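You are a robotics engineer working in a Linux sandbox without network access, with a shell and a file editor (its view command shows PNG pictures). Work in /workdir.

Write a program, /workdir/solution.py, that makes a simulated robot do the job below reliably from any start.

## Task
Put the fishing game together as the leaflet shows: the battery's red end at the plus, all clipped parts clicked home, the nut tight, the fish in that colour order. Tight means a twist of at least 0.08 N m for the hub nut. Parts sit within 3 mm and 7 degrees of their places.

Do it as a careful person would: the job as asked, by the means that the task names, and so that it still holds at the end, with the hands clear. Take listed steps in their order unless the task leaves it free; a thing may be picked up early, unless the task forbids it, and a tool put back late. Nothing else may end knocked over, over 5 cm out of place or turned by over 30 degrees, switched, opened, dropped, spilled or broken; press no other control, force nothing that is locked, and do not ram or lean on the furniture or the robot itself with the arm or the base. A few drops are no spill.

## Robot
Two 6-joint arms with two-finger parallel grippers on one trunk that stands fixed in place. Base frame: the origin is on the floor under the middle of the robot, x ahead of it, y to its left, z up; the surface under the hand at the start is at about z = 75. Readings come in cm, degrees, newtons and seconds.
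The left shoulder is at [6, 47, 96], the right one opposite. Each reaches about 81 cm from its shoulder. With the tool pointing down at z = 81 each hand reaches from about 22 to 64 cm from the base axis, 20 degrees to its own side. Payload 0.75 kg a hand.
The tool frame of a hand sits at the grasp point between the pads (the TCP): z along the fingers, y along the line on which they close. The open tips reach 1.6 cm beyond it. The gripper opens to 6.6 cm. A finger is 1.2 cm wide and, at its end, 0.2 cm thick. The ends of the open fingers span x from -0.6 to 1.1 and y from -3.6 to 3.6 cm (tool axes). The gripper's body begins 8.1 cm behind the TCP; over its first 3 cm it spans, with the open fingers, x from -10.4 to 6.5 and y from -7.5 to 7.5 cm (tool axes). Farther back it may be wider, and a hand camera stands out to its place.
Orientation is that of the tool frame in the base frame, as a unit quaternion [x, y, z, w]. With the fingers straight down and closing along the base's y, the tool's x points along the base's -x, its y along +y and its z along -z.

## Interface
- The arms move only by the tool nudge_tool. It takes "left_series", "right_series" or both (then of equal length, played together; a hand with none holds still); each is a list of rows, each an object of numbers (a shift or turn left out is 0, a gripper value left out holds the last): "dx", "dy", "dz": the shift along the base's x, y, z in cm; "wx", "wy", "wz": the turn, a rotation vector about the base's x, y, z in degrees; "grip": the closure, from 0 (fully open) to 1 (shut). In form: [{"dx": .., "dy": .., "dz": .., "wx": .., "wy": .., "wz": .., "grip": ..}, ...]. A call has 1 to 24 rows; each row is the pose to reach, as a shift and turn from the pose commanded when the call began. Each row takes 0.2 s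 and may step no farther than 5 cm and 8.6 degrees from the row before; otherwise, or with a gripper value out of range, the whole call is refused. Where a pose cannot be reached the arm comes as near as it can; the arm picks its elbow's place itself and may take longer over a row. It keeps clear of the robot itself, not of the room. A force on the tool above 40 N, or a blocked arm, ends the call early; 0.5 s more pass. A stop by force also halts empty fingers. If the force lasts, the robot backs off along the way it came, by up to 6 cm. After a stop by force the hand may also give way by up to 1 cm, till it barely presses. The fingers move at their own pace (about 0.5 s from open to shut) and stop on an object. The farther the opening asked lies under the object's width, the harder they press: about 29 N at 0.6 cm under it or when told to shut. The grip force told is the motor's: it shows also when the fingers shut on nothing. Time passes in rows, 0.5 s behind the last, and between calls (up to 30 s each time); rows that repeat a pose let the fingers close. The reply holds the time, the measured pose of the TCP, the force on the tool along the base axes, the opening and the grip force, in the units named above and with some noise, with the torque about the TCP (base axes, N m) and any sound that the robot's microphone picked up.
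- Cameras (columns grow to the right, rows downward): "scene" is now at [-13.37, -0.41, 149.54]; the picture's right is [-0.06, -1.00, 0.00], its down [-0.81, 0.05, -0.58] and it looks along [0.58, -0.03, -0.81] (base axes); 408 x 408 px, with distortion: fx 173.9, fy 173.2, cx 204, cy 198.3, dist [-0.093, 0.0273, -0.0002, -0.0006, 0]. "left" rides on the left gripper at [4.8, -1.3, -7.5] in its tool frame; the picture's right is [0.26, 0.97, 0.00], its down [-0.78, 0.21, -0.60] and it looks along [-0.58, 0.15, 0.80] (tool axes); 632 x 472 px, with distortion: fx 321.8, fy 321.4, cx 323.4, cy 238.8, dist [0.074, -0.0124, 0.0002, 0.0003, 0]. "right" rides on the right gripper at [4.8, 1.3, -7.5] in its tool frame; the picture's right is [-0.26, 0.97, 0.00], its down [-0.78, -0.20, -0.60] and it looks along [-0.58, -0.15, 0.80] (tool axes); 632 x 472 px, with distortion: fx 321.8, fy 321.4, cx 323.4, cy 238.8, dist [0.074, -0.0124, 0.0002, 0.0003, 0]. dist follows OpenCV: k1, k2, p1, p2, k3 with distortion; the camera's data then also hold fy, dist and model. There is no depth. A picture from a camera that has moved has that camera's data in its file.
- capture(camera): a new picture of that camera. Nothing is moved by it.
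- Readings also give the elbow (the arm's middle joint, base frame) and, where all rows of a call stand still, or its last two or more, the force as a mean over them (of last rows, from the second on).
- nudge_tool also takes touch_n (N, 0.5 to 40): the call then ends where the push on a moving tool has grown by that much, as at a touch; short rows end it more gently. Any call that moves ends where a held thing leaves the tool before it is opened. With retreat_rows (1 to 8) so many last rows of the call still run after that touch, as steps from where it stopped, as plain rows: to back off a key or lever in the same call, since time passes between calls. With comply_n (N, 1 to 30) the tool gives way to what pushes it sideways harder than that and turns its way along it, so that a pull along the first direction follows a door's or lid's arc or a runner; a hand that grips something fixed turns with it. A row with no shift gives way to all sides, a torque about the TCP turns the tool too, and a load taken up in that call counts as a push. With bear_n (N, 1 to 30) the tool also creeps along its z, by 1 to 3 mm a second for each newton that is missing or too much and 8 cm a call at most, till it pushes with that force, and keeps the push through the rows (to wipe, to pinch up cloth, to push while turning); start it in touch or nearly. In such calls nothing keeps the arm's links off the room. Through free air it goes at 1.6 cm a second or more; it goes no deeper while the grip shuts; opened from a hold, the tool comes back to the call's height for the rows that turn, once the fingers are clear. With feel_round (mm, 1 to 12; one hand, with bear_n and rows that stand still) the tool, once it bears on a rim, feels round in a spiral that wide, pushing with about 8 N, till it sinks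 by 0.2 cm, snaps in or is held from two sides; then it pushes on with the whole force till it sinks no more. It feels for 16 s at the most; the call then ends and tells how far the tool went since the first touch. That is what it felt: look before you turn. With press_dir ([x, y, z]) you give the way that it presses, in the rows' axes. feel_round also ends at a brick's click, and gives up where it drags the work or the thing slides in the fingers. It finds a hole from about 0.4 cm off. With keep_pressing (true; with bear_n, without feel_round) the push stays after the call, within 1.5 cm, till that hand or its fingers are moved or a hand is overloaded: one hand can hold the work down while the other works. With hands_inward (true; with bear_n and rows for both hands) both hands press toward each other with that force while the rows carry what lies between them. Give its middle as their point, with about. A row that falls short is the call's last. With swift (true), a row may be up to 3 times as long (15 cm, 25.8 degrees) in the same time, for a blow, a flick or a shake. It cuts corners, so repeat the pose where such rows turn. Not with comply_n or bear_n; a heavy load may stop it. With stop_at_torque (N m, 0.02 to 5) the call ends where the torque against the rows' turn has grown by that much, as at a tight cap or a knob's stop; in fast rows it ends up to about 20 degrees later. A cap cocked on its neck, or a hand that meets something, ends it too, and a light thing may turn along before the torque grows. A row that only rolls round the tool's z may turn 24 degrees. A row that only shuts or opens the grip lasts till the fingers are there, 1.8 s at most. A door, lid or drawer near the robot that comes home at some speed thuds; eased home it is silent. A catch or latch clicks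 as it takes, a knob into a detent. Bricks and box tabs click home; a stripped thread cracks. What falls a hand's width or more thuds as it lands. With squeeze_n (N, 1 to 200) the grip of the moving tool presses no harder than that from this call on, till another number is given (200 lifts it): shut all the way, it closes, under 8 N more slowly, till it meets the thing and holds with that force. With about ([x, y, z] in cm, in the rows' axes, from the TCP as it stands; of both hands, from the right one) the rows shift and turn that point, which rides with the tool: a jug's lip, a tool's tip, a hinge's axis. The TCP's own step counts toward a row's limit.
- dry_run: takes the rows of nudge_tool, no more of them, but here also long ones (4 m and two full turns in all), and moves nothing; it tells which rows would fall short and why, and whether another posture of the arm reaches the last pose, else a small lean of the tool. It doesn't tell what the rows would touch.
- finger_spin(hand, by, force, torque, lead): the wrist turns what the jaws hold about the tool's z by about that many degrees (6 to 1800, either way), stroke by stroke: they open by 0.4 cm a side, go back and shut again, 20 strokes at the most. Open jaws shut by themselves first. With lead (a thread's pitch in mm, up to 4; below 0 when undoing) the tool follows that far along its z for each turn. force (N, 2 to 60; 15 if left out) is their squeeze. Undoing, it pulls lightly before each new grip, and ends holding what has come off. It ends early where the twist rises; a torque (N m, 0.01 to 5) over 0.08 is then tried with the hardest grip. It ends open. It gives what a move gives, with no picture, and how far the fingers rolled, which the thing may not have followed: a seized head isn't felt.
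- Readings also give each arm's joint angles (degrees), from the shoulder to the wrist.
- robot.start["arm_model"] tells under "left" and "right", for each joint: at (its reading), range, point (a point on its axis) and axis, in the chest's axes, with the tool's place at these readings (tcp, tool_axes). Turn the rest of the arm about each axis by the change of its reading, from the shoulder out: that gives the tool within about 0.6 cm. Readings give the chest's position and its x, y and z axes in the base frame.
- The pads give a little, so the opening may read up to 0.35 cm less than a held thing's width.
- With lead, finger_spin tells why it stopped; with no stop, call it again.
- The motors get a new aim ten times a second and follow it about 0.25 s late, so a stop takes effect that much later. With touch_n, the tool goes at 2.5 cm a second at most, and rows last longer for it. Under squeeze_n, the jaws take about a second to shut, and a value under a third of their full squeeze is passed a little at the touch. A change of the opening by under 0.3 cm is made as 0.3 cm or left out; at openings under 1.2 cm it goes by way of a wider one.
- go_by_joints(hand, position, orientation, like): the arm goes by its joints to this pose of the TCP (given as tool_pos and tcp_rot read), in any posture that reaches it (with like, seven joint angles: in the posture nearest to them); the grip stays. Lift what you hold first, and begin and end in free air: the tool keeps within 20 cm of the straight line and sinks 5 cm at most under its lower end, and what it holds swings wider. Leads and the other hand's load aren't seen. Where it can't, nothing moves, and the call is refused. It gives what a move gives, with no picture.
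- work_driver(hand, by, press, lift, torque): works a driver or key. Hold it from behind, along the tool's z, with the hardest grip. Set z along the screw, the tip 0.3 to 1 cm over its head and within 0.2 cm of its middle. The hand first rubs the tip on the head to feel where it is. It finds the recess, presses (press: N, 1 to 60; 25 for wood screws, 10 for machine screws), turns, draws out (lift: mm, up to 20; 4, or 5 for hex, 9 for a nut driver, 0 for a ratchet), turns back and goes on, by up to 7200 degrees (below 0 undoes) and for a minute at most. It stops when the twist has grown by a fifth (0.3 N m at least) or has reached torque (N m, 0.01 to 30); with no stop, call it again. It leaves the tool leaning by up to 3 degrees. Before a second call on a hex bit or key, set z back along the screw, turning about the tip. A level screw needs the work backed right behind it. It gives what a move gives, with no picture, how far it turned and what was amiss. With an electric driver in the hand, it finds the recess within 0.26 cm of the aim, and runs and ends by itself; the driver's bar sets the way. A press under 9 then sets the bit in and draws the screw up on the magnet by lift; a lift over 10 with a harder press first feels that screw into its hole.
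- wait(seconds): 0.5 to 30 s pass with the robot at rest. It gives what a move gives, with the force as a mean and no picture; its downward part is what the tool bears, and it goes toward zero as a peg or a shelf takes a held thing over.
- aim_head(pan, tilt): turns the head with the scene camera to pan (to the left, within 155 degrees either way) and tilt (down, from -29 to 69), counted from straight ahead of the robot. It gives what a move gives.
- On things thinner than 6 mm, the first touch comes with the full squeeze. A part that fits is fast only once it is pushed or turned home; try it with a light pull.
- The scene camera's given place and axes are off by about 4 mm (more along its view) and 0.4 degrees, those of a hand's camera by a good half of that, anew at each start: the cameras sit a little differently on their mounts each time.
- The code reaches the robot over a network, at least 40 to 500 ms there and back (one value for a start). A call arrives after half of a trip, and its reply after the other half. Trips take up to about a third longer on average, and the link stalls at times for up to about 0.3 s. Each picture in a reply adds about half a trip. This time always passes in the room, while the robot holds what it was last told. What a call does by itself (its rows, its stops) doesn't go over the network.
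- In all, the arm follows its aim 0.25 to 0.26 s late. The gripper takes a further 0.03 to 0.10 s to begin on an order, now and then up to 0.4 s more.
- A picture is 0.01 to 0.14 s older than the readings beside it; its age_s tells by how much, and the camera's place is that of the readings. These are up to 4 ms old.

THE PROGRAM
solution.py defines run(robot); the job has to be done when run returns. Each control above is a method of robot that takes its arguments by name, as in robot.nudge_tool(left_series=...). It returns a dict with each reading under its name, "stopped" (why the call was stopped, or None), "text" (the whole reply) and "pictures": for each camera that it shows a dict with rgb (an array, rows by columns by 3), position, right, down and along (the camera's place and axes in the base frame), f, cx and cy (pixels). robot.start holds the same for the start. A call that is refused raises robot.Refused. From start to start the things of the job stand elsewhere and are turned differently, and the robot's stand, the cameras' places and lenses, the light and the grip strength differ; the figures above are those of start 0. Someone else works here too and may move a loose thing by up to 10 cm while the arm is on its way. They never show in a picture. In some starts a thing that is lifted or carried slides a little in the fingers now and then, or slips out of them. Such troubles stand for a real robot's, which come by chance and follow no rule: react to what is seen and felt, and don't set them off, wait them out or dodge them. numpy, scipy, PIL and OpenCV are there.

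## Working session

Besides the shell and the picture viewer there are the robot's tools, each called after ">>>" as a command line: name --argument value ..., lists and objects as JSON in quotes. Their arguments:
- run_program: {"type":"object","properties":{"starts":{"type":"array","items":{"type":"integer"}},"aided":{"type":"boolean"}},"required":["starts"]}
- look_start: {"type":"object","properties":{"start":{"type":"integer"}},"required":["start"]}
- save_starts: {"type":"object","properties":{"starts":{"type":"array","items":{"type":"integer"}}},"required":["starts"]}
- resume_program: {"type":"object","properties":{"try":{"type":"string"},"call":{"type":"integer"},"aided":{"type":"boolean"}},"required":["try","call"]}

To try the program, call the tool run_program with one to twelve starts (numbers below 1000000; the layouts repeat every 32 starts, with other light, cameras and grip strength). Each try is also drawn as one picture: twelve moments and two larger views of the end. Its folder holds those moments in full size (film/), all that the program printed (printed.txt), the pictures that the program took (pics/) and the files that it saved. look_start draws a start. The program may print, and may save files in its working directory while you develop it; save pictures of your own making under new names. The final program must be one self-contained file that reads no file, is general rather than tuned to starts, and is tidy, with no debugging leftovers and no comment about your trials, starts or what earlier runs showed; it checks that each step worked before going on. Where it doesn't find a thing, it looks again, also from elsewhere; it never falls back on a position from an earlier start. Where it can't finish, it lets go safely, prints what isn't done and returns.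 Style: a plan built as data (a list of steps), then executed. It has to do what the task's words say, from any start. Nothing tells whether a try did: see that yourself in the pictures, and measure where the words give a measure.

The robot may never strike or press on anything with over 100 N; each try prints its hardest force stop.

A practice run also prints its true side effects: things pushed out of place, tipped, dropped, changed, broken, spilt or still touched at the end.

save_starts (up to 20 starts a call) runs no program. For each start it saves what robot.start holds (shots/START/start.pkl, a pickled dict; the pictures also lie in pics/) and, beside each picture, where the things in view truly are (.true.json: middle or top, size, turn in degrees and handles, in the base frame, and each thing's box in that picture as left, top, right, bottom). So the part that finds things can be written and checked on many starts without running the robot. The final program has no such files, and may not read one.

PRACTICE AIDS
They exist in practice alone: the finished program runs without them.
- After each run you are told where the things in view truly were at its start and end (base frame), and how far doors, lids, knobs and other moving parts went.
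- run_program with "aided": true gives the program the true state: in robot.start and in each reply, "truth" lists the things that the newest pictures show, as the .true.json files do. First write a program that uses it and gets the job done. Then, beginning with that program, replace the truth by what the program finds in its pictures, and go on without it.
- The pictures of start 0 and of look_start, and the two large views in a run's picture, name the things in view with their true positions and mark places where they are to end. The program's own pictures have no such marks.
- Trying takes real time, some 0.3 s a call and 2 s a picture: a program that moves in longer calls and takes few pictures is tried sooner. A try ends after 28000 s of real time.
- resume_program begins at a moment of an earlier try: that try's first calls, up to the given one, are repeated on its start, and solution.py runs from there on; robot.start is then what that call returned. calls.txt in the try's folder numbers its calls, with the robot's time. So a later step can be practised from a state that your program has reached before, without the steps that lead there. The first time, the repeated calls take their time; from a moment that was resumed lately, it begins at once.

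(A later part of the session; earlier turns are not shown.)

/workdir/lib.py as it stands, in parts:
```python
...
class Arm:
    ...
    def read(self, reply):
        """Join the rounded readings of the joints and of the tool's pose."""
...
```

>>> run_program --starts '[171,172,173,174,175,176,177,178,179,180,181]'

```text
start 171: the program ran to its end; ended at 1235 s after 674 calls; force stops 0; side effects: none; picture: runs/049_start171/film.png
truly, at the start (base frame, cm): pond turntable middle [45.3, 20.5, 77.8], turned -90.0 degrees; red fish middle [47.9, -29.6, 78.1], turned -90.0 degrees; yellow fish middle [43.0, -21.2, 78.1], turned -26.0 degrees; white fish middle [52.3, -29.6, 78.1], turned -90.0 degrees; red fish middle [43.5, -35.2, 78.1], turned -90.0 degrees; yellow fish middle [47.9, -35.2, 78.1], turned -90.0 degrees; white fish middle [35.0, -27.1, 78.1], turned -4.0 degrees; red fish middle [52.3, -24.0, 78.1], turned -90.0 degrees; yellow fish middle [52.3, -35.2, 78.1], turned -90.0 degrees; white fish middle [47.9, -24.0, 78.1], turned -90.0 degrees; game battery middle [31.3, 20.0, 77.6], turned -90.0 degrees; geared motor middle [26.7, -3.0, 77.5], turned -133.0 degrees; drive cog middle [43.8, 31.7, 75.6], turned -119.0 degrees; motor housing middle [37.5, -34.0, 77.4], turned -90.0 degrees; hub nut middle [26.1, 5.9, 77.1], turned -152.0 degrees; fishing rod middle [31.3, -30.0, 77.5], turned -90.0 degrees
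truly, at the end (base frame, cm): pond turntable middle [41.3, -1.1, 80.0], turned -90.0 degrees; red fish middle [46.6, 1.9, 80.6], turned -162.0 degrees; yellow fish middle [35.3, -2.1, 80.6], turned 35.0 degrees; white fish middle [39.3, 4.5, 80.6], turned 151.0 degrees; red fish middle [41.3, -7.0, 80.6], turned 173.0 degrees; yellow fish middle [43.3, 4.5, 80.6], turned -165.0 degrees; white fish middle [47.1, -2.1, 80.6], turned 5.0 degrees; red fish middle [36.2, 1.9, 80.6], turned -79.0 degrees; yellow fish middle [45.3, -5.7, 80.6], turned 77.0 degrees; white fish middle [37.5, -5.7, 80.6], turned -75.0 degrees; drive cog middle [41.3, -10.3, 79.4], turned 172.0 degrees; motor housing middle [41.3, -13.7, 79.4], turned -90.0 degrees; hub nut middle [41.3, -1.2, 82.1], turned -39.0 degrees; fishing rod middle [50.5, -6.0, 79.6], turned -90.0 degrees; fishing rod middle [32.1, -6.0, 79.6], turned -90.0 degrees
The fishing game is put together.

start 172: the program ran to its end; ended at 1060 s after 623 calls; force stops 0; side effects: none; picture: runs/049_start172/film.png
truly, at the start (base frame, cm): pond turntable middle [45.3, 20.5, 77.8], turned -90.0 degrees; red fish middle [47.9, -29.6, 78.1], turned -90.0 degrees; yellow fish middle [43.5, -24.0, 78.1], turned -90.0 degrees; white fish middle [52.3, -29.6, 78.1], turned -90.0 degrees; red fish middle [43.5, -35.2, 78.1], turned -90.0 degrees; yellow fish middle [47.9, -35.2, 78.1], turned -90.0 degrees; white fish middle [43.5, -29.6, 78.1], turned -90.0 degrees; red fish middle [52.3, -24.0, 78.1], turned -90.0 degrees; yellow fish middle [56.7, -38.3, 76.7], turned -134.0 degrees; white fish middle [47.9, -24.0, 78.1], turned -90.0 degrees; game battery middle [31.3, 20.0, 77.6], turned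 -90.0 degrees; geared motor middle [37.7, -24.0, 77.7], turned -90.0 degrees; drive cog middle [38.7, 32.4, 75.6], turned 168.0 degrees; motor housing middle [37.5, -34.0, 77.4], turned -90.0 degrees; hub nut middle [25.0, 18.1, 76.2], turned -24.0 degrees; fishing rod middle [31.3, -30.0, 77.5], turned -90.0 degrees
truly, at the end (base frame, cm): pond turntable middle [41.3, -1.3, 80.0], turned -90.0 degrees; red fish middle [36.1, 1.7, 80.6], turned -65.0 degrees; yellow fish middle [35.4, -2.3, 80.6], turned 32.0 degrees; white fish middle [37.4, -6.0, 80.6], turned -148.0 degrees; red fish middle [46.6, 1.7, 80.6], turned 12.0 degrees; yellow fish middle [43.3, 4.2, 80.6], turned -159.0 degrees; white fish middle [47.3, -2.4, 80.6], turned 148.0 degrees; red fish middle [41.4, -7.3, 80.6], turned -55.0 degrees; yellow fish middle [45.1, -5.8, 80.6], turned 90.0 degrees; white fish middle [39.2, 4.3, 80.6], turned 172.0 degrees; motor housing middle [41.3, -13.8, 79.4], turned -90.0 degrees; hub nut middle [41.3, -1.2, 82.1], turned 165.0 degrees; fishing rod middle [50.5, -6.0, 79.6], turned -90.0 degrees; fishing rod middle [32.1, -6.1, 79.6], turned -90.0 degrees
The fishing game is put together.

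start 173: the program ran to its end; ended at 1304 s after 720 calls; force stops 0; side effects: none; picture: runs/049_start173/film.png
truly, at the start (base frame, cm): pond turntable middle [47.3, 44.6, 77.8], turned -1.0 degrees; red fish middle [47.9, -14.6, 78.1], turned -90.0 degrees; yellow fish middle [43.5, -9.0, 78.1], turned -90.0 degrees; white fish middle [54.9, -14.2, 78.1], turned -130.0 degrees; red fish middle [43.5, -20.2, 78.1], turned -90.0 degrees; yellow fish middle [47.9, -20.2, 78.1], turned -90.0 degrees; white fish middle [43.5, -14.6, 78.1], turned -90.0 degrees; red fish middle [52.3, -9.0, 78.1], turned -90.0 degrees; yellow fish middle [57.7, -24.3, 76.7], turned -80.0 degrees; white fish middle [47.9, -9.0, 78.1], turned -90.0 degrees; game battery middle [31.3, 35.0, 77.6], turned -90.0 degrees; geared motor middle [33.5, -27.5, 76.1], turned -17.0 degrees; drive cog middle [36.6, 49.8, 75.6], turned -74.0 degrees; motor housing middle [37.5, -19.0, 77.4], turned -90.0 degrees; hub nut middle [32.4, 27.1, 77.1], turned 60.0 degrees; fishing rod middle [31.3, -15.0, 77.5], turned -90.0 degrees
truly, at the end (base frame, cm): pond turntable middle [41.3, 13.8, 80.0], turned -10.0 degrees; red fish middle [46.5, 16.8, 80.6], turned -128.0 degrees; yellow fish middle [43.4, 19.5, 80.6], turned -7.0 degrees; white fish middle [37.4, 9.3, 80.6], turned -93.0 degrees; red fish middle [41.2, 7.9, 80.6], turned 13.0 degrees; yellow fish middle [45.2, 9.2, 80.6], turned 90.0 degrees; white fish middle [39.3, 19.5, 80.6], turned 162.0 degrees; red fish middle [36.2, 16.9, 80.6], turned -95.0 degrees; yellow fish middle [35.4, 12.9, 80.6], turned -79.0 degrees; white fish middle [47.2, 12.8, 80.6], turned 56.0 degrees; drive cog middle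 [41.3, 4.6, 79.4], turned 127.0 degrees; motor housing middle [41.3, 1.2, 79.4], turned -90.0 degrees; hub nut middle [41.3, 13.8, 82.1], turned -30.0 degrees; fishing rod middle [32.1, 9.0, 79.6], turned -90.0 degrees; fishing rod middle [50.5, 9.0, 79.6], turned -90.0 degrees
the nut is not where it should be; trying again
The fishing game is put together.

start 174: the program ran to its end; ended at 1854 s after 1055 calls; force stops 0; side effects: none; picture: runs/049_start174/film.png
truly, at the start (base frame, cm): pond turntable middle [50.3, 25.5, 77.8], turned -90.0 degrees; red fish middle [52.9, -24.6, 78.1], turned -90.0 degrees; yellow fish middle [48.5, -19.0, 78.1], turned -90.0 degrees; white fish middle [57.3, -24.6, 78.1], turned -90.0 degrees; red fish middle [48.5, -30.2, 78.1], turned -90.0 degrees; yellow fish middle [52.9, -30.2, 78.1], turned -90.0 degrees; white fish middle [48.5, -24.6, 78.1], turned -90.0 degrees; red fish middle [57.3, -19.0, 78.1], turned -90.0 degrees; yellow fish middle [61.7, -31.4, 76.7], turned 177.0 degrees; white fish middle [52.9, -19.0, 78.1], turned -90.0 degrees; game battery middle [36.3, 25.0, 77.6], turned -90.0 degrees; geared motor middle [40.3, -19.5, 77.5], turned -86.0 degrees; drive cog middle [36.4, 34.2, 77.0], turned 82.0 degrees; motor housing middle [42.5, -29.0, 77.4], turned -90.0 degrees; hub nut middle [37.1, 21.4, 77.1], turned -21.0 degrees; fishing rod middle [36.3, -25.0, 77.5], turned -90.0 degrees
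truly, at the end (base frame, cm): pond turntable middle [46.3, 3.9, 80.0], turned -89.0 degrees; red fish middle [46.4, -2.1, 80.6], turned -121.0 degrees; yellow fish middle [50.2, -0.6, 80.6], turned 141.0 degrees; white fish middle [44.2, 9.6, 80.6], turned -48.0 degrees; red fish middle [51.5, 7.0, 80.6], turned 50.0 degrees; yellow fish middle [40.3, 2.8, 80.6], turned -113.0 degrees; white fish middle [52.2, 3.0, 80.6], turned -121.0 degrees; red fish middle [41.0, 6.9, 80.6], turned -153.0 degrees; yellow fish middle [48.2, 9.6, 80.6], turned 38.0 degrees; white fish middle [42.5, -0.7, 80.6], turned -12.0 degrees; geared motor middle [46.3, -6.7, 78.4], turned -90.0 degrees; drive cog middle [46.3, -5.3, 79.4], turned 119.0 degrees; motor housing middle [46.3, -8.7, 79.4], turned -90.0 degrees; hub nut middle [46.3, 3.9, 82.1], turned -68.0 degrees; fishing rod middle [37.1, -0.9, 79.6], turned -90.0 degrees; fishing rod middle [55.5, -1.0, 79.6], turned -90.0 degrees
a white fish is not at its place; looking for it
a white fish is not at its place; looking for it
a white fish is not at its place; looking for it
a red fish is not at its place; looking for it
a red fish is not at its place; looking for it
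a yellow fish is not at its place; looking for it
a red fish is not at its place; looking for it
a yellow fish is not at its place; looking for it
a yellow fish is not at its place; looking for it
the white fish does not go in; trying again
the red fish is not where it should be; trying again
the red fish is not where it should be; trying again
the yellow fish is not where it should be; trying again
the red fish is not where it should be; trying again
the yellow fish is not where it should be; trying again
the yellow fish is not where it should be; trying again
The fishing game is put together.

start 175: the program ran to its end; ended at 1341 s after 651 calls; force stops 0; side effects: none; picture: runs/049_start175/film.png
truly, at the start (base frame, cm): pond turntable middle [45.3, 15.5, 77.8], turned -90.0 degrees; red fish middle [47.9, -34.6, 78.1], turned -90.0 degrees; yellow fish middle [43.5, -29.0, 78.1], turned -90.0 degrees; white fish middle [52.3, -34.6, 78.1], turned -90.0 degrees; red fish middle [43.5, -40.2, 78.1], turned -90.0 degrees; yellow fish middle [47.9, -40.2, 78.1], turned -90.0 degrees; white fish middle [43.5, -34.6, 78.1], turned -90.0 degrees; red fish middle [52.3, -29.0, 78.1], turned -90.0 degrees; yellow fish middle [64.2, -41.0, 76.2], turned -61.0 degrees; white fish middle [47.9, -29.0, 78.1], turned -90.0 degrees; game battery middle [31.3, 15.0, 77.6], turned -90.0 degrees; geared motor middle [46.7, -48.7, 76.3], turned 172.0 degrees; drive cog middle [34.2, 24.7, 77.0], turned 112.0 degrees; motor housing middle [37.5, -39.0, 77.4], turned -90.0 degrees; hub nut middle [31.8, 11.7, 77.1], turned 86.0 degrees; fishing rod middle [31.3, -35.0, 77.5], turned -90.0 degrees
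truly, at the end (base frame, cm): pond turntable middle [41.3, -6.2, 80.0], turned -90.0 degrees; red fish middle [36.2, -3.2, 80.6], turned -11.0 degrees; yellow fish middle [43.4, -0.6, 80.6], turned 28.0 degrees; white fish middle [37.5, -10.8, 80.6], turned -108.0 degrees; red fish middle [46.6, -3.1, 80.6], turned -92.0 degrees; yellow fish middle [45.2, -10.7, 80.6], turned -3.0 degrees; white fish middle [39.3, -0.6, 80.6], turned -120.0 degrees; red fish middle [41.3, -12.2, 80.6], turned 166.0 degrees; yellow fish middle [35.3, -7.2, 80.6], turned -122.0 degrees; white fish middle [47.2, -7.3, 80.6], turned -139.0 degrees; drive cog middle [41.3, -15.4, 79.4], turned 83.0 degrees; motor housing middle [41.3, -18.8, 79.4], turned -90.0 degrees; hub nut middle [41.3, -6.2, 82.1], turned 146.0 degrees; fishing rod middle [50.5, -11.0, 79.6], turned -90.0 degrees; fishing rod middle [32.1, -11.0, 79.6], turned -89.0 degrees
The fishing game is put together.

start 176: the program ran to its end; ended at 1295 s after 777 calls; force stops 0; side effects: none; picture: runs/049_start176/film.png
truly, at the start (base frame, cm): pond turntable middle [50.3, 25.5, 77.8], turned -90.0 degrees; red fish middle [52.9, -24.6, 78.1], turned -90.0 degrees; yellow fish middle [48.5, -19.0, 78.1], turned -90.0 degrees; white fish middle [57.3, -24.6, 78.1], turned -90.0 degrees; red fish middle [48.5, -30.2, 78.1], turned -90.0 degrees; yellow fish middle [52.5, -32.8, 78.1], turned -98.0 degrees; white fish middle [48.5, -24.6, 78.1], turned -90.0 degrees; red fish middle [57.3, -19.0, 78.1], turned -90.0 degrees; yellow fish middle [59.7, -32.7, 78.1], turned 136.0 degrees; white fish middle [52.9, -19.0, 78.1], turned -90.0 degrees; game battery middle [36.3, 25.0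, 77.6], turned -90.0 degrees; geared motor middle [32.6, 6.3, 77.5], turned 88.0 degrees; drive cog middle [33.8, 28.8, 77.0], turned 162.0 degrees; motor housing middle [44.0, -37.0, 76.9], turned -6.0 degrees; hub nut middle [30.1, 20.9, 76.3], turned 87.0 degrees; fishing rod middle [36.3, -25.0, 77.5], turned -90.0 degrees
truly, at the end (base frame, cm): pond turntable middle [46.3, 3.8, 80.0], turned -92.0 degrees; red fish middle [46.1, -2.3, 80.6], turned -61.0 degrees; yellow fish middle [50.0, -0.8, 80.6], turned 140.0 degrees; white fish middle [44.5, 9.6, 80.6], turned -152.0 degrees; red fish middle [51.5, 6.7, 80.6], turned -70.0 degrees; yellow fish middle [40.3, 2.9, 80.6], turned -170.0 degrees; white fish middle [52.2, 2.7, 80.6], turned -137.0 degrees; red fish middle [41.2, 6.9, 80.6], turned -151.0 degrees; yellow fish middle [48.6, 9.4, 80.6], turned 86.0 degrees; white fish middle [42.3, -0.8, 80.6], turned -76.0 degrees; geared motor middle [46.3, -6.8, 78.4], turned -90.0 degrees; drive cog middle [46.3, -5.4, 79.4], turned 168.0 degrees; motor housing middle [46.3, -8.8, 79.4], turned -90.0 degrees; hub nut middle [46.3, 3.8, 82.1], turned -65.0 degrees; fishing rod middle [55.5, -1.0, 79.6], turned -90.0 degrees; fishing rod middle [37.1, -1.0, 79.6], turned -90.0 degrees
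The fishing game is put together.

start 177: the program ran to its end; ended at 1285 s after 771 calls; force stops 0; side effects: none; picture: runs/049_start177/film.png
truly, at the start (base frame, cm): pond turntable middle [55.3, 30.5, 77.8], turned -90.0 degrees; red fish middle [57.9, -19.6, 78.1], turned -90.0 degrees; yellow fish middle [52.3, -11.3, 78.1], turned -34.0 degrees; white fish middle [62.3, -19.6, 78.1], turned -90.0 degrees; red fish middle [53.5, -25.2, 78.1], turned -90.0 degrees; yellow fish middle [58.2, -28.3, 78.1], turned 95.0 degrees; white fish middle [53.5, -19.6, 78.1], turned -90.0 degrees; red fish middle [62.3, -14.0, 78.1], turned -90.0 degrees; yellow fish middle [73.9, -26.3, 76.2], turned 100.0 degrees; white fish middle [57.9, -14.0, 78.1], turned -90.0 degrees; game battery middle [41.3, 30.0, 77.6], turned -90.0 degrees; geared motor middle [47.7, -14.0, 77.7], turned -90.0 degrees; drive cog middle [38.1, 36.4, 77.0], turned -100.0 degrees; motor housing middle [47.5, -24.0, 77.4], turned -90.0 degrees; hub nut middle [39.9, 21.5, 77.1], turned -7.0 degrees; fishing rod middle [41.3, -20.0, 77.5], turned -90.0 degrees
truly, at the end (base frame, cm): pond turntable middle [51.3, 8.8, 80.0], turned -90.0 degrees; red fish middle [56.4, 11.8, 80.6], turned 162.0 degrees; yellow fish middle [53.3, 14.4, 80.6], turned 30.0 degrees; white fish middle [47.4, 4.3, 80.6], turned -102.0 degrees; red fish middle [51.4, 2.8, 80.6], turned 171.0 degrees; yellow fish middle [55.2, 4.2, 80.6], turned -69.0 degrees; white fish middle [57.2, 7.7, 80.6], turned -115.0 degrees; red fish middle [46.1, 11.9, 80.6], turned -39.0 degrees; yellow fish middle [45.5, 7.8, 80.6], turned -26.0 degrees; white fish middle [49.2, 14.6, 80.6],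 turned -127.0 degrees; geared motor middle [51.3, -1.8, 78.5], turned -90.0 degrees; drive cog middle [51.3, -0.3, 79.5], turned -24.0 degrees; motor housing middle [51.3, -3.8, 79.4], turned -90.0 degrees; hub nut middle [51.3, 8.8, 82.1], turned 101.0 degrees; fishing rod middle [42.1, 4.0, 79.6], turned -90.0 degrees; fishing rod middle [60.5, 4.0, 79.6], turned -90.0 degrees
The fishing game is put together.

start 178: the program ran to its end; ended at 1243 s after 665 calls; force stops 0; side effects: none; picture: runs/049_start178/film.png
truly, at the start (base frame, cm): pond turntable middle [40.3, 30.5, 77.8], turned -90.0 degrees; red fish middle [42.9, -19.6, 78.1], turned -90.0 degrees; yellow fish middle [38.5, -14.0, 78.1], turned -90.0 degrees; white fish middle [47.3, -19.6, 78.1], turned -90.0 degrees; red fish middle [38.5, -25.2, 78.1], turned -90.0 degrees; yellow fish middle [42.9, -25.2, 78.1], turned -90.0 degrees; white fish middle [38.5, -19.6, 78.1], turned -90.0 degrees; red fish middle [47.3, -14.0, 78.1], turned -90.0 degrees; yellow fish middle [59.7, -25.1, 76.2], turned -85.0 degrees; white fish middle [42.9, -14.0, 78.1], turned -90.0 degrees; game battery middle [26.3, 30.0, 77.6], turned -90.0 degrees; geared motor middle [31.3, -15.1, 77.5], turned -106.0 degrees; drive cog middle [29.3, 35.1, 77.0], turned -11.0 degrees; motor housing middle [32.5, -24.0, 77.4], turned -90.0 degrees; hub nut middle [22.4, 16.4, 77.1], turned 105.0 degrees; fishing rod middle [26.3, -20.0, 77.5], turned -90.0 degrees
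truly, at the end (base frame, cm): pond turntable middle [36.3, 8.8, 80.0], turned -90.0 degrees; red fish middle [36.2, 2.8, 80.6], turned -171.0 degrees; yellow fish middle [40.2, 4.1, 80.6], turned -169.0 degrees; white fish middle [42.3, 7.8, 80.6], turned -179.0 degrees; red fish middle [31.2, 11.8, 80.6], turned 176.0 degrees; yellow fish middle [38.4, 14.4, 80.6], turned -141.0 degrees; white fish middle [32.4, 4.3, 80.6], turned -169.0 degrees; red fish middle [41.5, 11.7, 80.6], turned -179.0 degrees; yellow fish middle [30.5, 7.8, 80.6], turned 138.0 degrees; white fish middle [34.2, 14.4, 80.6], turned -103.0 degrees; drive cog middle [36.3, -0.4, 79.4], turned -160.0 degrees; motor housing middle [36.3, -3.8, 79.4], turned -90.0 degrees; hub nut middle [36.3, 8.8, 82.1], turned 139.0 degrees; fishing rod middle [45.5, 4.0, 79.6], turned -90.0 degrees; fishing rod middle [27.1, 4.0, 79.6], turned -90.0 degrees
The fishing game is put together.

start 179: the program ran to its end; ended at 1274 s after 744 calls; force stops 0; side effects: none; picture: runs/049_start179/film.png
truly, at the start (base frame, cm): pond turntable middle [50.3, 25.5, 77.8], turned -90.0 degrees; red fish middle [52.9, -24.6, 78.1], turned -90.0 degrees; yellow fish middle [48.5, -19.0, 78.1], turned -90.0 degrees; white fish middle [57.3, -24.6, 78.1], turned -90.0 degrees; red fish middle [48.5, -30.2, 78.1], turned -90.0 degrees; yellow fish middle [52.9, -30.2, 78.1], turned -90.0 degrees; white fish middle [48.5, -24.6, 78.1], turned -90.0 degrees; red fish middle [57.3, -19.0, 78.1], turned -90.0 degrees; yellow fish middle [61.5, -31.7, 76.7], turned 109.0 degrees; white fish middle [52.9, -19.0, 78.1], turned -90.0 degrees; game battery middle [36.3, 25.0, 77.6],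 turned -90.0 degrees; geared motor middle [31.4, -2.3, 77.5], turned 138.0 degrees; drive cog middle [37.8, 28.3, 77.0], turned -12.0 degrees; motor housing middle [42.5, -29.0, 77.4], turned -90.0 degrees; hub nut middle [31.6, 16.2, 77.1], turned 127.0 degrees; fishing rod middle [36.3, -25.0, 77.5], turned -90.0 degrees
truly, at the end (base frame, cm): pond turntable middle [46.3, 3.8, 80.0], turned -93.0 degrees; red fish middle [51.7, 6.5, 80.6], turned 2.0 degrees; yellow fish middle [50.0, -1.0, 80.6], turned -84.0 degrees; white fish middle [42.3, -0.6, 80.6], turned 143.0 degrees; red fish middle [46.0, -2.2, 80.6], turned 154.0 degrees; yellow fish middle [40.4, 3.1, 80.6], turned -147.0 degrees; white fish middle [44.6, 9.5, 80.6], turned -30.0 degrees; red fish middle [41.3, 7.1, 80.6], turned -157.0 degrees; yellow fish middle [48.7, 9.3, 80.6], turned 27.0 degrees; white fish middle [52.2, 2.5, 80.6], turned -122.0 degrees; geared motor middle [46.3, -6.8, 78.4], turned -90.0 degrees; drive cog middle [46.3, -5.4, 79.4], turned 58.0 degrees; motor housing middle [46.3, -8.8, 79.4], turned -90.0 degrees; hub nut middle [46.3, 3.8, 82.1], turned 66.0 degrees; fishing rod middle [55.5, -1.0, 79.6], turned -90.0 degrees; fishing rod middle [37.1, -1.0, 79.6], turned -90.0 degrees
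The fishing game is put together.

start 180: the program ran to its end; ended at 1189 s after 674 calls; force stops 0; side effects: none; picture: runs/049_start180/film.png
truly, at the start (base frame, cm): pond turntable middle [45.3, 30.5, 77.8], turned -90.0 degrees; red fish middle [47.9, -19.6, 78.1], turned -90.0 degrees; yellow fish middle [43.5, -14.0, 78.1], turned -90.0 degrees; white fish middle [52.3, -19.6, 78.1], turned -90.0 degrees; red fish middle [43.5, -25.2, 78.1], turned -90.0 degrees; yellow fish middle [47.9, -25.2, 78.1], turned -90.0 degrees; white fish middle [43.5, -19.6, 78.1], turned -90.0 degrees; red fish middle [52.3, -14.0, 78.1], turned -90.0 degrees; yellow fish middle [52.3, -25.2, 78.1], turned -90.0 degrees; white fish middle [47.9, -14.0, 78.1], turned -90.0 degrees; game battery middle [31.3, 30.0, 77.6], turned -90.0 degrees; geared motor middle [37.7, -14.0, 77.7], turned -90.0 degrees; drive cog middle [45.7, 43.8, 75.8], turned -173.0 degrees; motor housing middle [37.5, -24.0, 77.4], turned -90.0 degrees; hub nut middle [26.5, 19.8, 77.1], turned -105.0 degrees; fishing rod middle [31.3, -20.0, 77.5], turned -90.0 degrees
truly, at the end (base frame, cm): pond turntable middle [41.3, 8.7, 80.0], turned -90.0 degrees; red fish middle [36.2, 11.7, 80.6], turned -152.0 degrees; yellow fish middle [45.1, 4.2, 80.6], turned -99.0 degrees; white fish middle [37.4, 4.0, 80.6], turned -177.0 degrees; red fish middle [46.6, 11.7, 80.6], turned -6.0 degrees; yellow fish middle [35.4, 7.6, 80.6], turned 66.0 degrees; white fish middle [39.3, 14.3, 80.6], turned 173.0 degrees; red fish middle [41.4, 2.7, 80.6], turned -159.0 degrees; yellow fish middle [43.3, 14.3, 80.6], turned -17.0 degrees; white fish middle [47.3, 7.7, 80.6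], turned 9.0 degrees; drive cog middle [41.3, -0.4, 79.4], turned -74.0 degrees; motor housing middle [41.3, -3.8, 79.4], turned -90.0 degrees; hub nut middle [41.3, 8.8, 82.1], turned 155.0 degrees; fishing rod middle [32.1, 4.0, 79.6], turned -90.0 degrees; fishing rod middle [50.5, 3.9, 79.6], turned -90.0 degrees
The fishing game is put together.

start 181: the program ran to its end; ended at 1260 s after 725 calls; force stops 0; side effects: none; picture: runs/049_start181/film.png
truly, at the start (base frame, cm): pond turntable middle [50.3, 25.5, 77.8], turned -90.0 degrees; red fish middle [52.9, -24.6, 78.1], turned -90.0 degrees; yellow fish middle [46.4, -16.8, 78.1], turned 152.0 degrees; white fish middle [57.3, -24.6, 78.1], turned -90.0 degrees; red fish middle [48.5, -30.2, 78.1], turned -90.0 degrees; yellow fish middle [52.9, -30.2, 78.1], turned -90.0 degrees; white fish middle [48.5, -24.6, 78.1], turned -90.0 degrees; red fish middle [57.3, -19.0, 78.1], turned -90.0 degrees; yellow fish middle [63.8, -33.0, 76.7], turned 60.0 degrees; white fish middle [52.9, -19.0, 78.1], turned -90.0 degrees; game battery middle [36.3, 25.0, 77.6], turned -90.0 degrees; geared motor middle [33.0, -12.3, 77.5], turned 79.0 degrees; drive cog middle [31.9, 31.9, 77.0], turned -142.0 degrees; motor housing middle [42.5, -29.0, 77.4], turned -90.0 degrees; hub nut middle [32.4, 17.5, 77.1], turned 123.0 degrees; fishing rod middle [36.3, -25.0, 77.5], turned -90.0 degrees
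truly, at the end (base frame, cm): pond turntable middle [46.3, 3.8, 80.0], turned -91.0 degrees; red fish middle [51.6, 6.8, 80.6], turned 90.0 degrees; yellow fish middle [50.1, -0.9, 80.6], turned 37.0 degrees; white fish middle [42.5, -0.7, 80.6], turned 161.0 degrees; red fish middle [46.2, -2.1, 80.6], turned -178.0 degrees; yellow fish middle [48.4, 9.4, 80.6], turned 100.0 degrees; white fish middle [44.4, 9.5, 80.6], turned -162.0 degrees; red fish middle [41.3, 7.0, 80.6], turned -84.0 degrees; yellow fish middle [40.4, 2.9, 80.6], turned 118.0 degrees; white fish middle [52.2, 2.7, 80.6], turned -27.0 degrees; geared motor middle [46.3, -6.8, 78.4], turned -91.0 degrees; drive cog middle [46.3, -5.4, 79.4], turned -75.0 degrees; motor housing middle [46.3, -8.8, 79.4], turned -90.0 degrees; hub nut middle [46.3, 3.8, 82.1], turned 59.0 degrees; fishing rod middle [37.1, -1.0, 79.6], turned -90.0 degrees; fishing rod middle [55.5, -1.0, 79.6], turned -90.0 degrees
The fishing game is put together.
```

View /workdir/runs/049_start174/film.png

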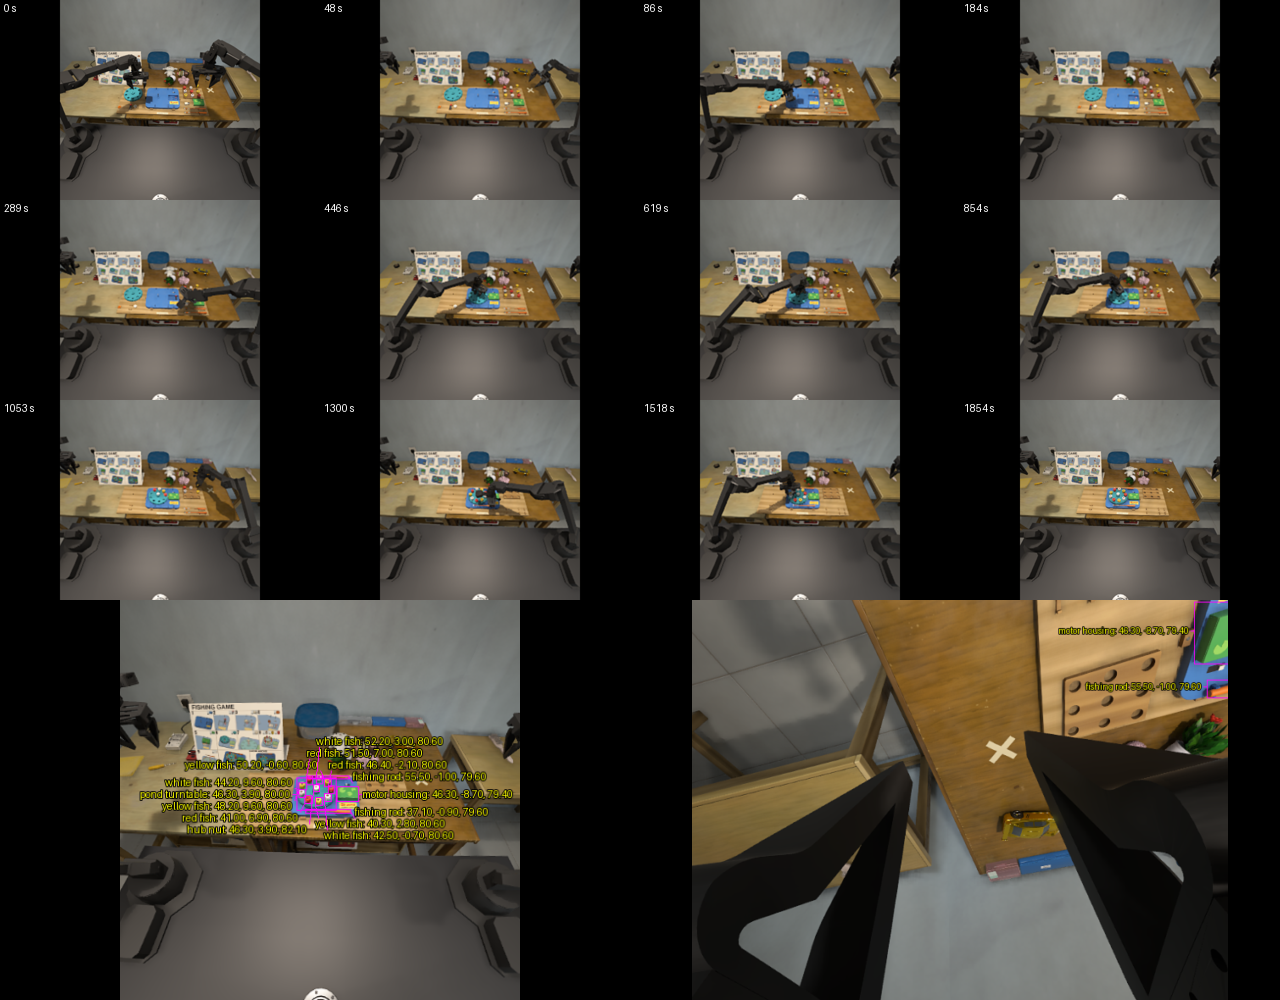

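```bash
cd /workdir; ls runs/049_start174 runs/049_start174/pics | head -20; ls runs/049_start174/pics/*.png | wc -l; grep -n capture runs/049_start174/calls.txt | awk '{print $1,$2,$3,$4,$5,$6}' | sed -n 75,135p | tr '\n' ';' | cut -c1-4000; head -3 runs/049_start174/calls.txt; cat endpics.py
```

```text
runs/049_start174:
calls.txt
film
film.png
pics
printed.txt
solution.py

runs/049_start174/pics:
000_left.json
000_left.png
000_right.json
000_right.png
000_scene.json
000_scene.png
006_right.json
006_right.png
009_right.json
009_right.png
011_right.json
192
495:495 944.1 s capture  ;497:497 948.6 s capture  ;506:506 962.1 s capture  ;516:516 973.1 s capture  ;518:518 980.2 s capture  ;525:525 991.9 s capture  ;531:531 999.1 s capture  ;535:535 1011.6 s capture  ;542:542 1023.7 s capture  ;552:552 1035.2 s capture  ;555:555 1048.5 s capture  ;563:563 1065.7 s capture  ;569:569 1072.7 s capture  ;572:572 1083.1 s capture  ;579:579 1094.0 s capture  ;589:589 1105.9 s capture  ;592:592 1115.2 s capture  ;599:599 1127.0 s capture  ;609:609 1138.6 s capture  ;611:611 1142.9 s capture  ;618:618 1154.9 s capture  ;628:628 1166.3 s capture  ;630:630 1170.4 s capture  ;641:641 1186.6 s capture  ;649:649 1196.2 s capture  ;659:659 1207.9 s capture  ;661:661 1213.2 s capture  ;669:669 1230.2 s capture  ;679:679 1242.5 s capture  ;682:682 1250.5 s capture  ;689:689 1262.1 s capture  ;700:700 1276.8 s capture  ;709:709 1290.2 s capture  ;722:722 1313.3 s capture  ;724:724 1316.0 s capture  ;726:726 1318.8 s capture  ;728:728 1323.3 s capture  ;730:730 1326.5 s capture  ;732:732 1329.7 s capture  ;734:734 1333.9 s capture  ;736:736 1336.2 s capture  ;738:738 1338.5 s capture  ;741:741 1348.4 s capture  ;743:743 1351.1 s capture  ;745:745 1353.8 s capture  ;748:748 1363.5 s capture  ;750:750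 1366.7 s capture  ;752:752 1369.8 s capture  ;754:754 1374.2 s capture  ;756:756 1376.9 s capture  ;758:758 1379.7 s capture  ;760:760 1384.7 s capture  ;762:762 1387.8 s capture  ;764:764 1390.8 s capture  ;767:767 1401.2 s capture  ;769:769 1404.0 s capture  ;771:771 1406.7 s capture  ;774:774 1416.1 s capture  ;776:776 1419.2 s capture  ;778:778 1422.4 s capture  ;781:781 1432.3 s capture  ;
1 0.9 s go_by_joints
2 1.9 s go_by_joints
3 5.3 s nudge_tool
"""endpics.py PREFIX [k] : the last close-up of each try"""
import sys,glob,cv2,numpy as np,os
ims=[]; k=int(sys.argv[2]) if len(sys.argv)>2 else -2
for d in sorted(glob.glob(f'runs/{sys.argv[1]}_start*'),key=lambda d:int(d.split('start')[1])):
    P=sorted(glob.glob(d+'/pics/*.png'),key=lambda p:int(os.path.basename(p).split('_')[0])); im=cv2.imread(P[k])[:400,70:570].copy()
    im=((im/255.)**.75*255).astype(np.uint8); cv2.putText(im,d.split('start')[1],(5,28),0,1,(255,0,255),2); ims.append(im)
ims+=[ims[0]*0]*(-len(ims)%4)
cv2.imwrite('v/ends.png',np.concatenate([np.concatenate(ims[i:i+4],1) for i in range(0,len(ims),4)]))
```

```bash
cd /workdir; python3 - <<'E'
import glob,cv2,numpy as np,os
P=sorted(glob.glob('runs/049_start174/pics/*.png'),key=lambda p:int(os.path.basename(p).split('_')[0]))
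P=[p for p in P if int(os.path.basename(p).split('_')[0]) in (659,661,669,679,682,722,724,726,728,730,732,748)]
ims=[]
for p in P:
    im=cv2.imread(p)[:400,70:570].copy(); cv2.putText(im,os.path.basename(p),(5,28),0,.8,(255,0,255),2); ims.append(im)
ims+=[ims[0]*0]*(-len(ims)%4)
cv2.imwrite('v/a.png',np.concatenate([np.concatenate(ims[i:i+4],1) for i in range(0,len(ims),4)]))
E
sed -n 645,725p runs/049_start174/calls.txt | tr '\n' ';'; cat runs/049_start174/pics/722_*.json
```

```text
645 1192.1 s nudge_tool;646 1193.7 s nudge_tool;647 1194.6 s nudge_tool;648 1196.0 s nudge_tool;649 1196.2 s capture;650 1197.4 s nudge_tool;651 1198.6 s nudge_tool;652 1199.7 s nudge_tool;653 1201.2 s nudge_tool;654 1202.8 s nudge_tool;655 1203.7 s nudge_tool;656 1204.6 s nudge_tool;657 1206.1 s nudge_tool;658 1207.7 s nudge_tool;659 1207.9 s capture;660 1213.0 s nudge_tool;661 1213.2 s capture;662 1214.7 s nudge_tool;663 1217.4 s nudge_tool;664 1218.9 s nudge_tool;665 1219.8 s nudge_tool;666 1221.1 s nudge_tool;667 1226.7 s nudge_tool;668 1229.9 s nudge_tool;669 1230.2 s capture;670 1231.8 s nudge_tool;671 1232.7 s nudge_tool;672 1233.9 s nudge_tool;673 1235.6 s nudge_tool;674 1237.2 s nudge_tool;675 1238.2 s nudge_tool;676 1239.1 s nudge_tool;677 1240.6 s nudge_tool;678 1242.2 s nudge_tool;679 1242.5 s capture;680 1248.5 s nudge_tool;681 1250.2 s nudge_tool;682 1250.5 s capture;683 1251.9 s nudge_tool;684 1254.5 s nudge_tool;685 1255.9 s nudge_tool;686 1256.9 s nudge_tool;687 1258.3 s nudge_tool;688 1261.9 s nudge_tool;689 1262.1 s capture;690 1263.6 s nudge_tool;691 1264.6 s nudge_tool;692 1265.7 s nudge_tool;693 1267.2 s nudge_tool;694 1269.0 s nudge_tool;695 1269.9 s nudge_tool;696 1270.8 s nudge_tool;697 1272.0 s nudge_tool;698 1273.5 s nudge_tool;699 1276.6 s nudge_tool;700 1276.8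 s capture;701 1278.3 s nudge_tool;702 1280.9 s nudge_tool;703 1282.0 s nudge_tool;704 1283.2 s nudge_tool;705 1284.7 s nudge_tool;706 1285.7 s nudge_tool;707 1287.0 s nudge_tool;708 1290.0 s nudge_tool;709 1290.2 s capture;710 1291.7 s nudge_tool;711 1292.9 s nudge_tool;712 1294.1 s nudge_tool;713 1295.6 s nudge_tool;714 1297.3 s nudge_tool;715 1299.5 s nudge_tool;716 1300.4 s nudge_tool;717 1301.4 s nudge_tool;718 1302.5 s nudge_tool;719 1304.1 s nudge_tool;720 1308.7 s nudge_tool;721 1313.1 s nudge_tool;722 1313.3 s capture;723 1315.8 s nudge_tool;724 1316.0 s capture;725 1318.6 s nudge_tool;Traceback (most recent call last):
  File "<stdin>", line 7, in <module>
IndexError: list index out of range
cat: 'runs/049_start174/pics/722_*.json': No such file or directory
```

View /workdir/v/a.png

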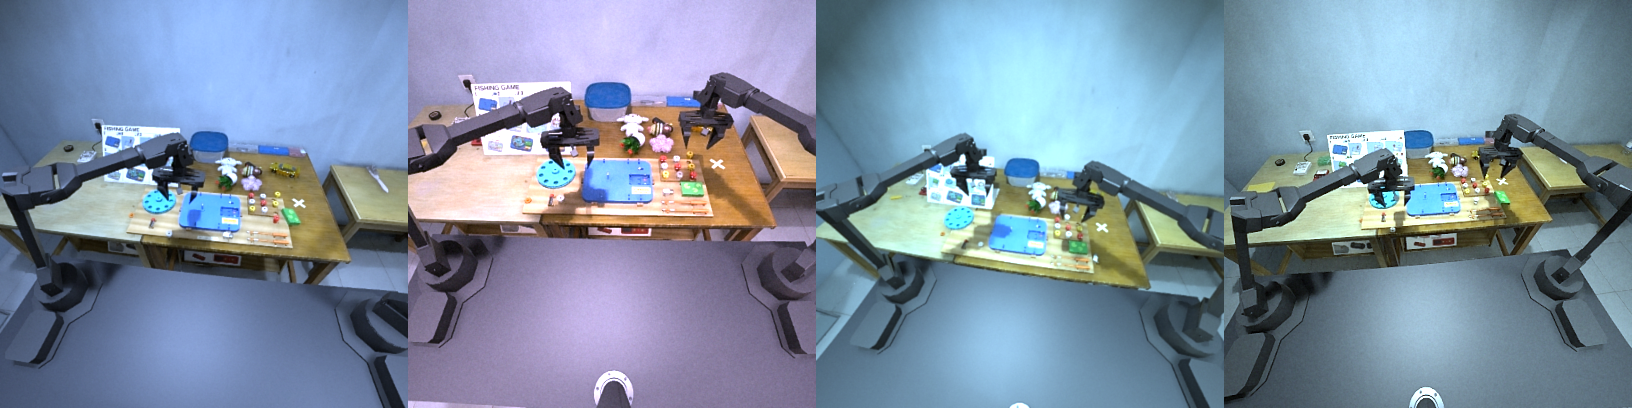

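```bash
cd /workdir; python3 - <<'E'
import glob,cv2,numpy as np,os
P=sorted(glob.glob('runs/049_start174/pics/*.png'),key=lambda p:int(os.path.basename(p).split('_')[0]))
print([os.path.basename(p)[:-4] for p in P[100:]])
C=[l.split()[0] for l in open('runs/049_start174/calls.txt') if 'capture' in l]; print(len(C),len(P),C.index('722'))
k=C.index('722')+3
ims=[]
for p in P[k-8:k+8]:
    im=cv2.imread(p)[:400,70:570].copy(); cv2.putText(im,os.path.basename(p),(5,28),0,.8,(255,0,255),2); ims.append(im)
cv2.imwrite('v/a.png',np.concatenate([np.concatenate(ims[i:i+4],1) for i in range(0,len(ims),4)]))
print(open(P[k][:-3]+'json').read())
E
```

```text
['697_right', '705_right', '715_right', '717_right', '725_right', '736_right', '739_right', '746_right', '757_right', '766_right', '780_left', '782_left', '784_left', '786_left', '788_left', '790_left', '792_left', '794_left', '796_left', '799_right', '801_right', '803_right', '806_left', '808_left', '811_left', '813_left', '815_left', '817_left', '819_left', '821_left', '823_left', '826_right', '828_right', '830_right', '833_left', '835_left', '837_left', '840_right', '842_right', '844_right', '848_left', '850_left', '852_left', '854_left', '861_left', '873_left', '884_left', '894_left', '908_left', '916_left', '929_left', '939_left', '956_left', '962_left', '966_left', '973_left', '983_left', '992_left', '1001_left', '1012_left', '1022_left', '1026_right', '1034_right', '1042_right', '1052_right', '1055_left', '1058_left', '1060_left', '1062_left', '1064_left', '1067_left', '1069_left', '1071_left', '1073_left', '1076_left', '1078_left', '1080_left', '1084_right', '1087_right', '1089_right', '1091_right', '1094_left', '1097_left', '1099_left', '1101_left', '1104_right', '1108_left', '1110_left', '1112_left', '1114_left', '1116_left',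 '1118_left']
189 192 107
{"position": [47.47, 15.79, 101.16], "right": [0.8977, 0.366, -0.2455], "down": [0.4336, -0.6331, 0.6412], "along": [0.0793, -0.682, -0.727], "f": 321.8, "cx": 323.4, "cy": 238.8, "fy": 321.4, "dist": [0.074, -0.0124, 0.0002, 0.0003, 0], "model": "radial", "age_s": 0.096}
```

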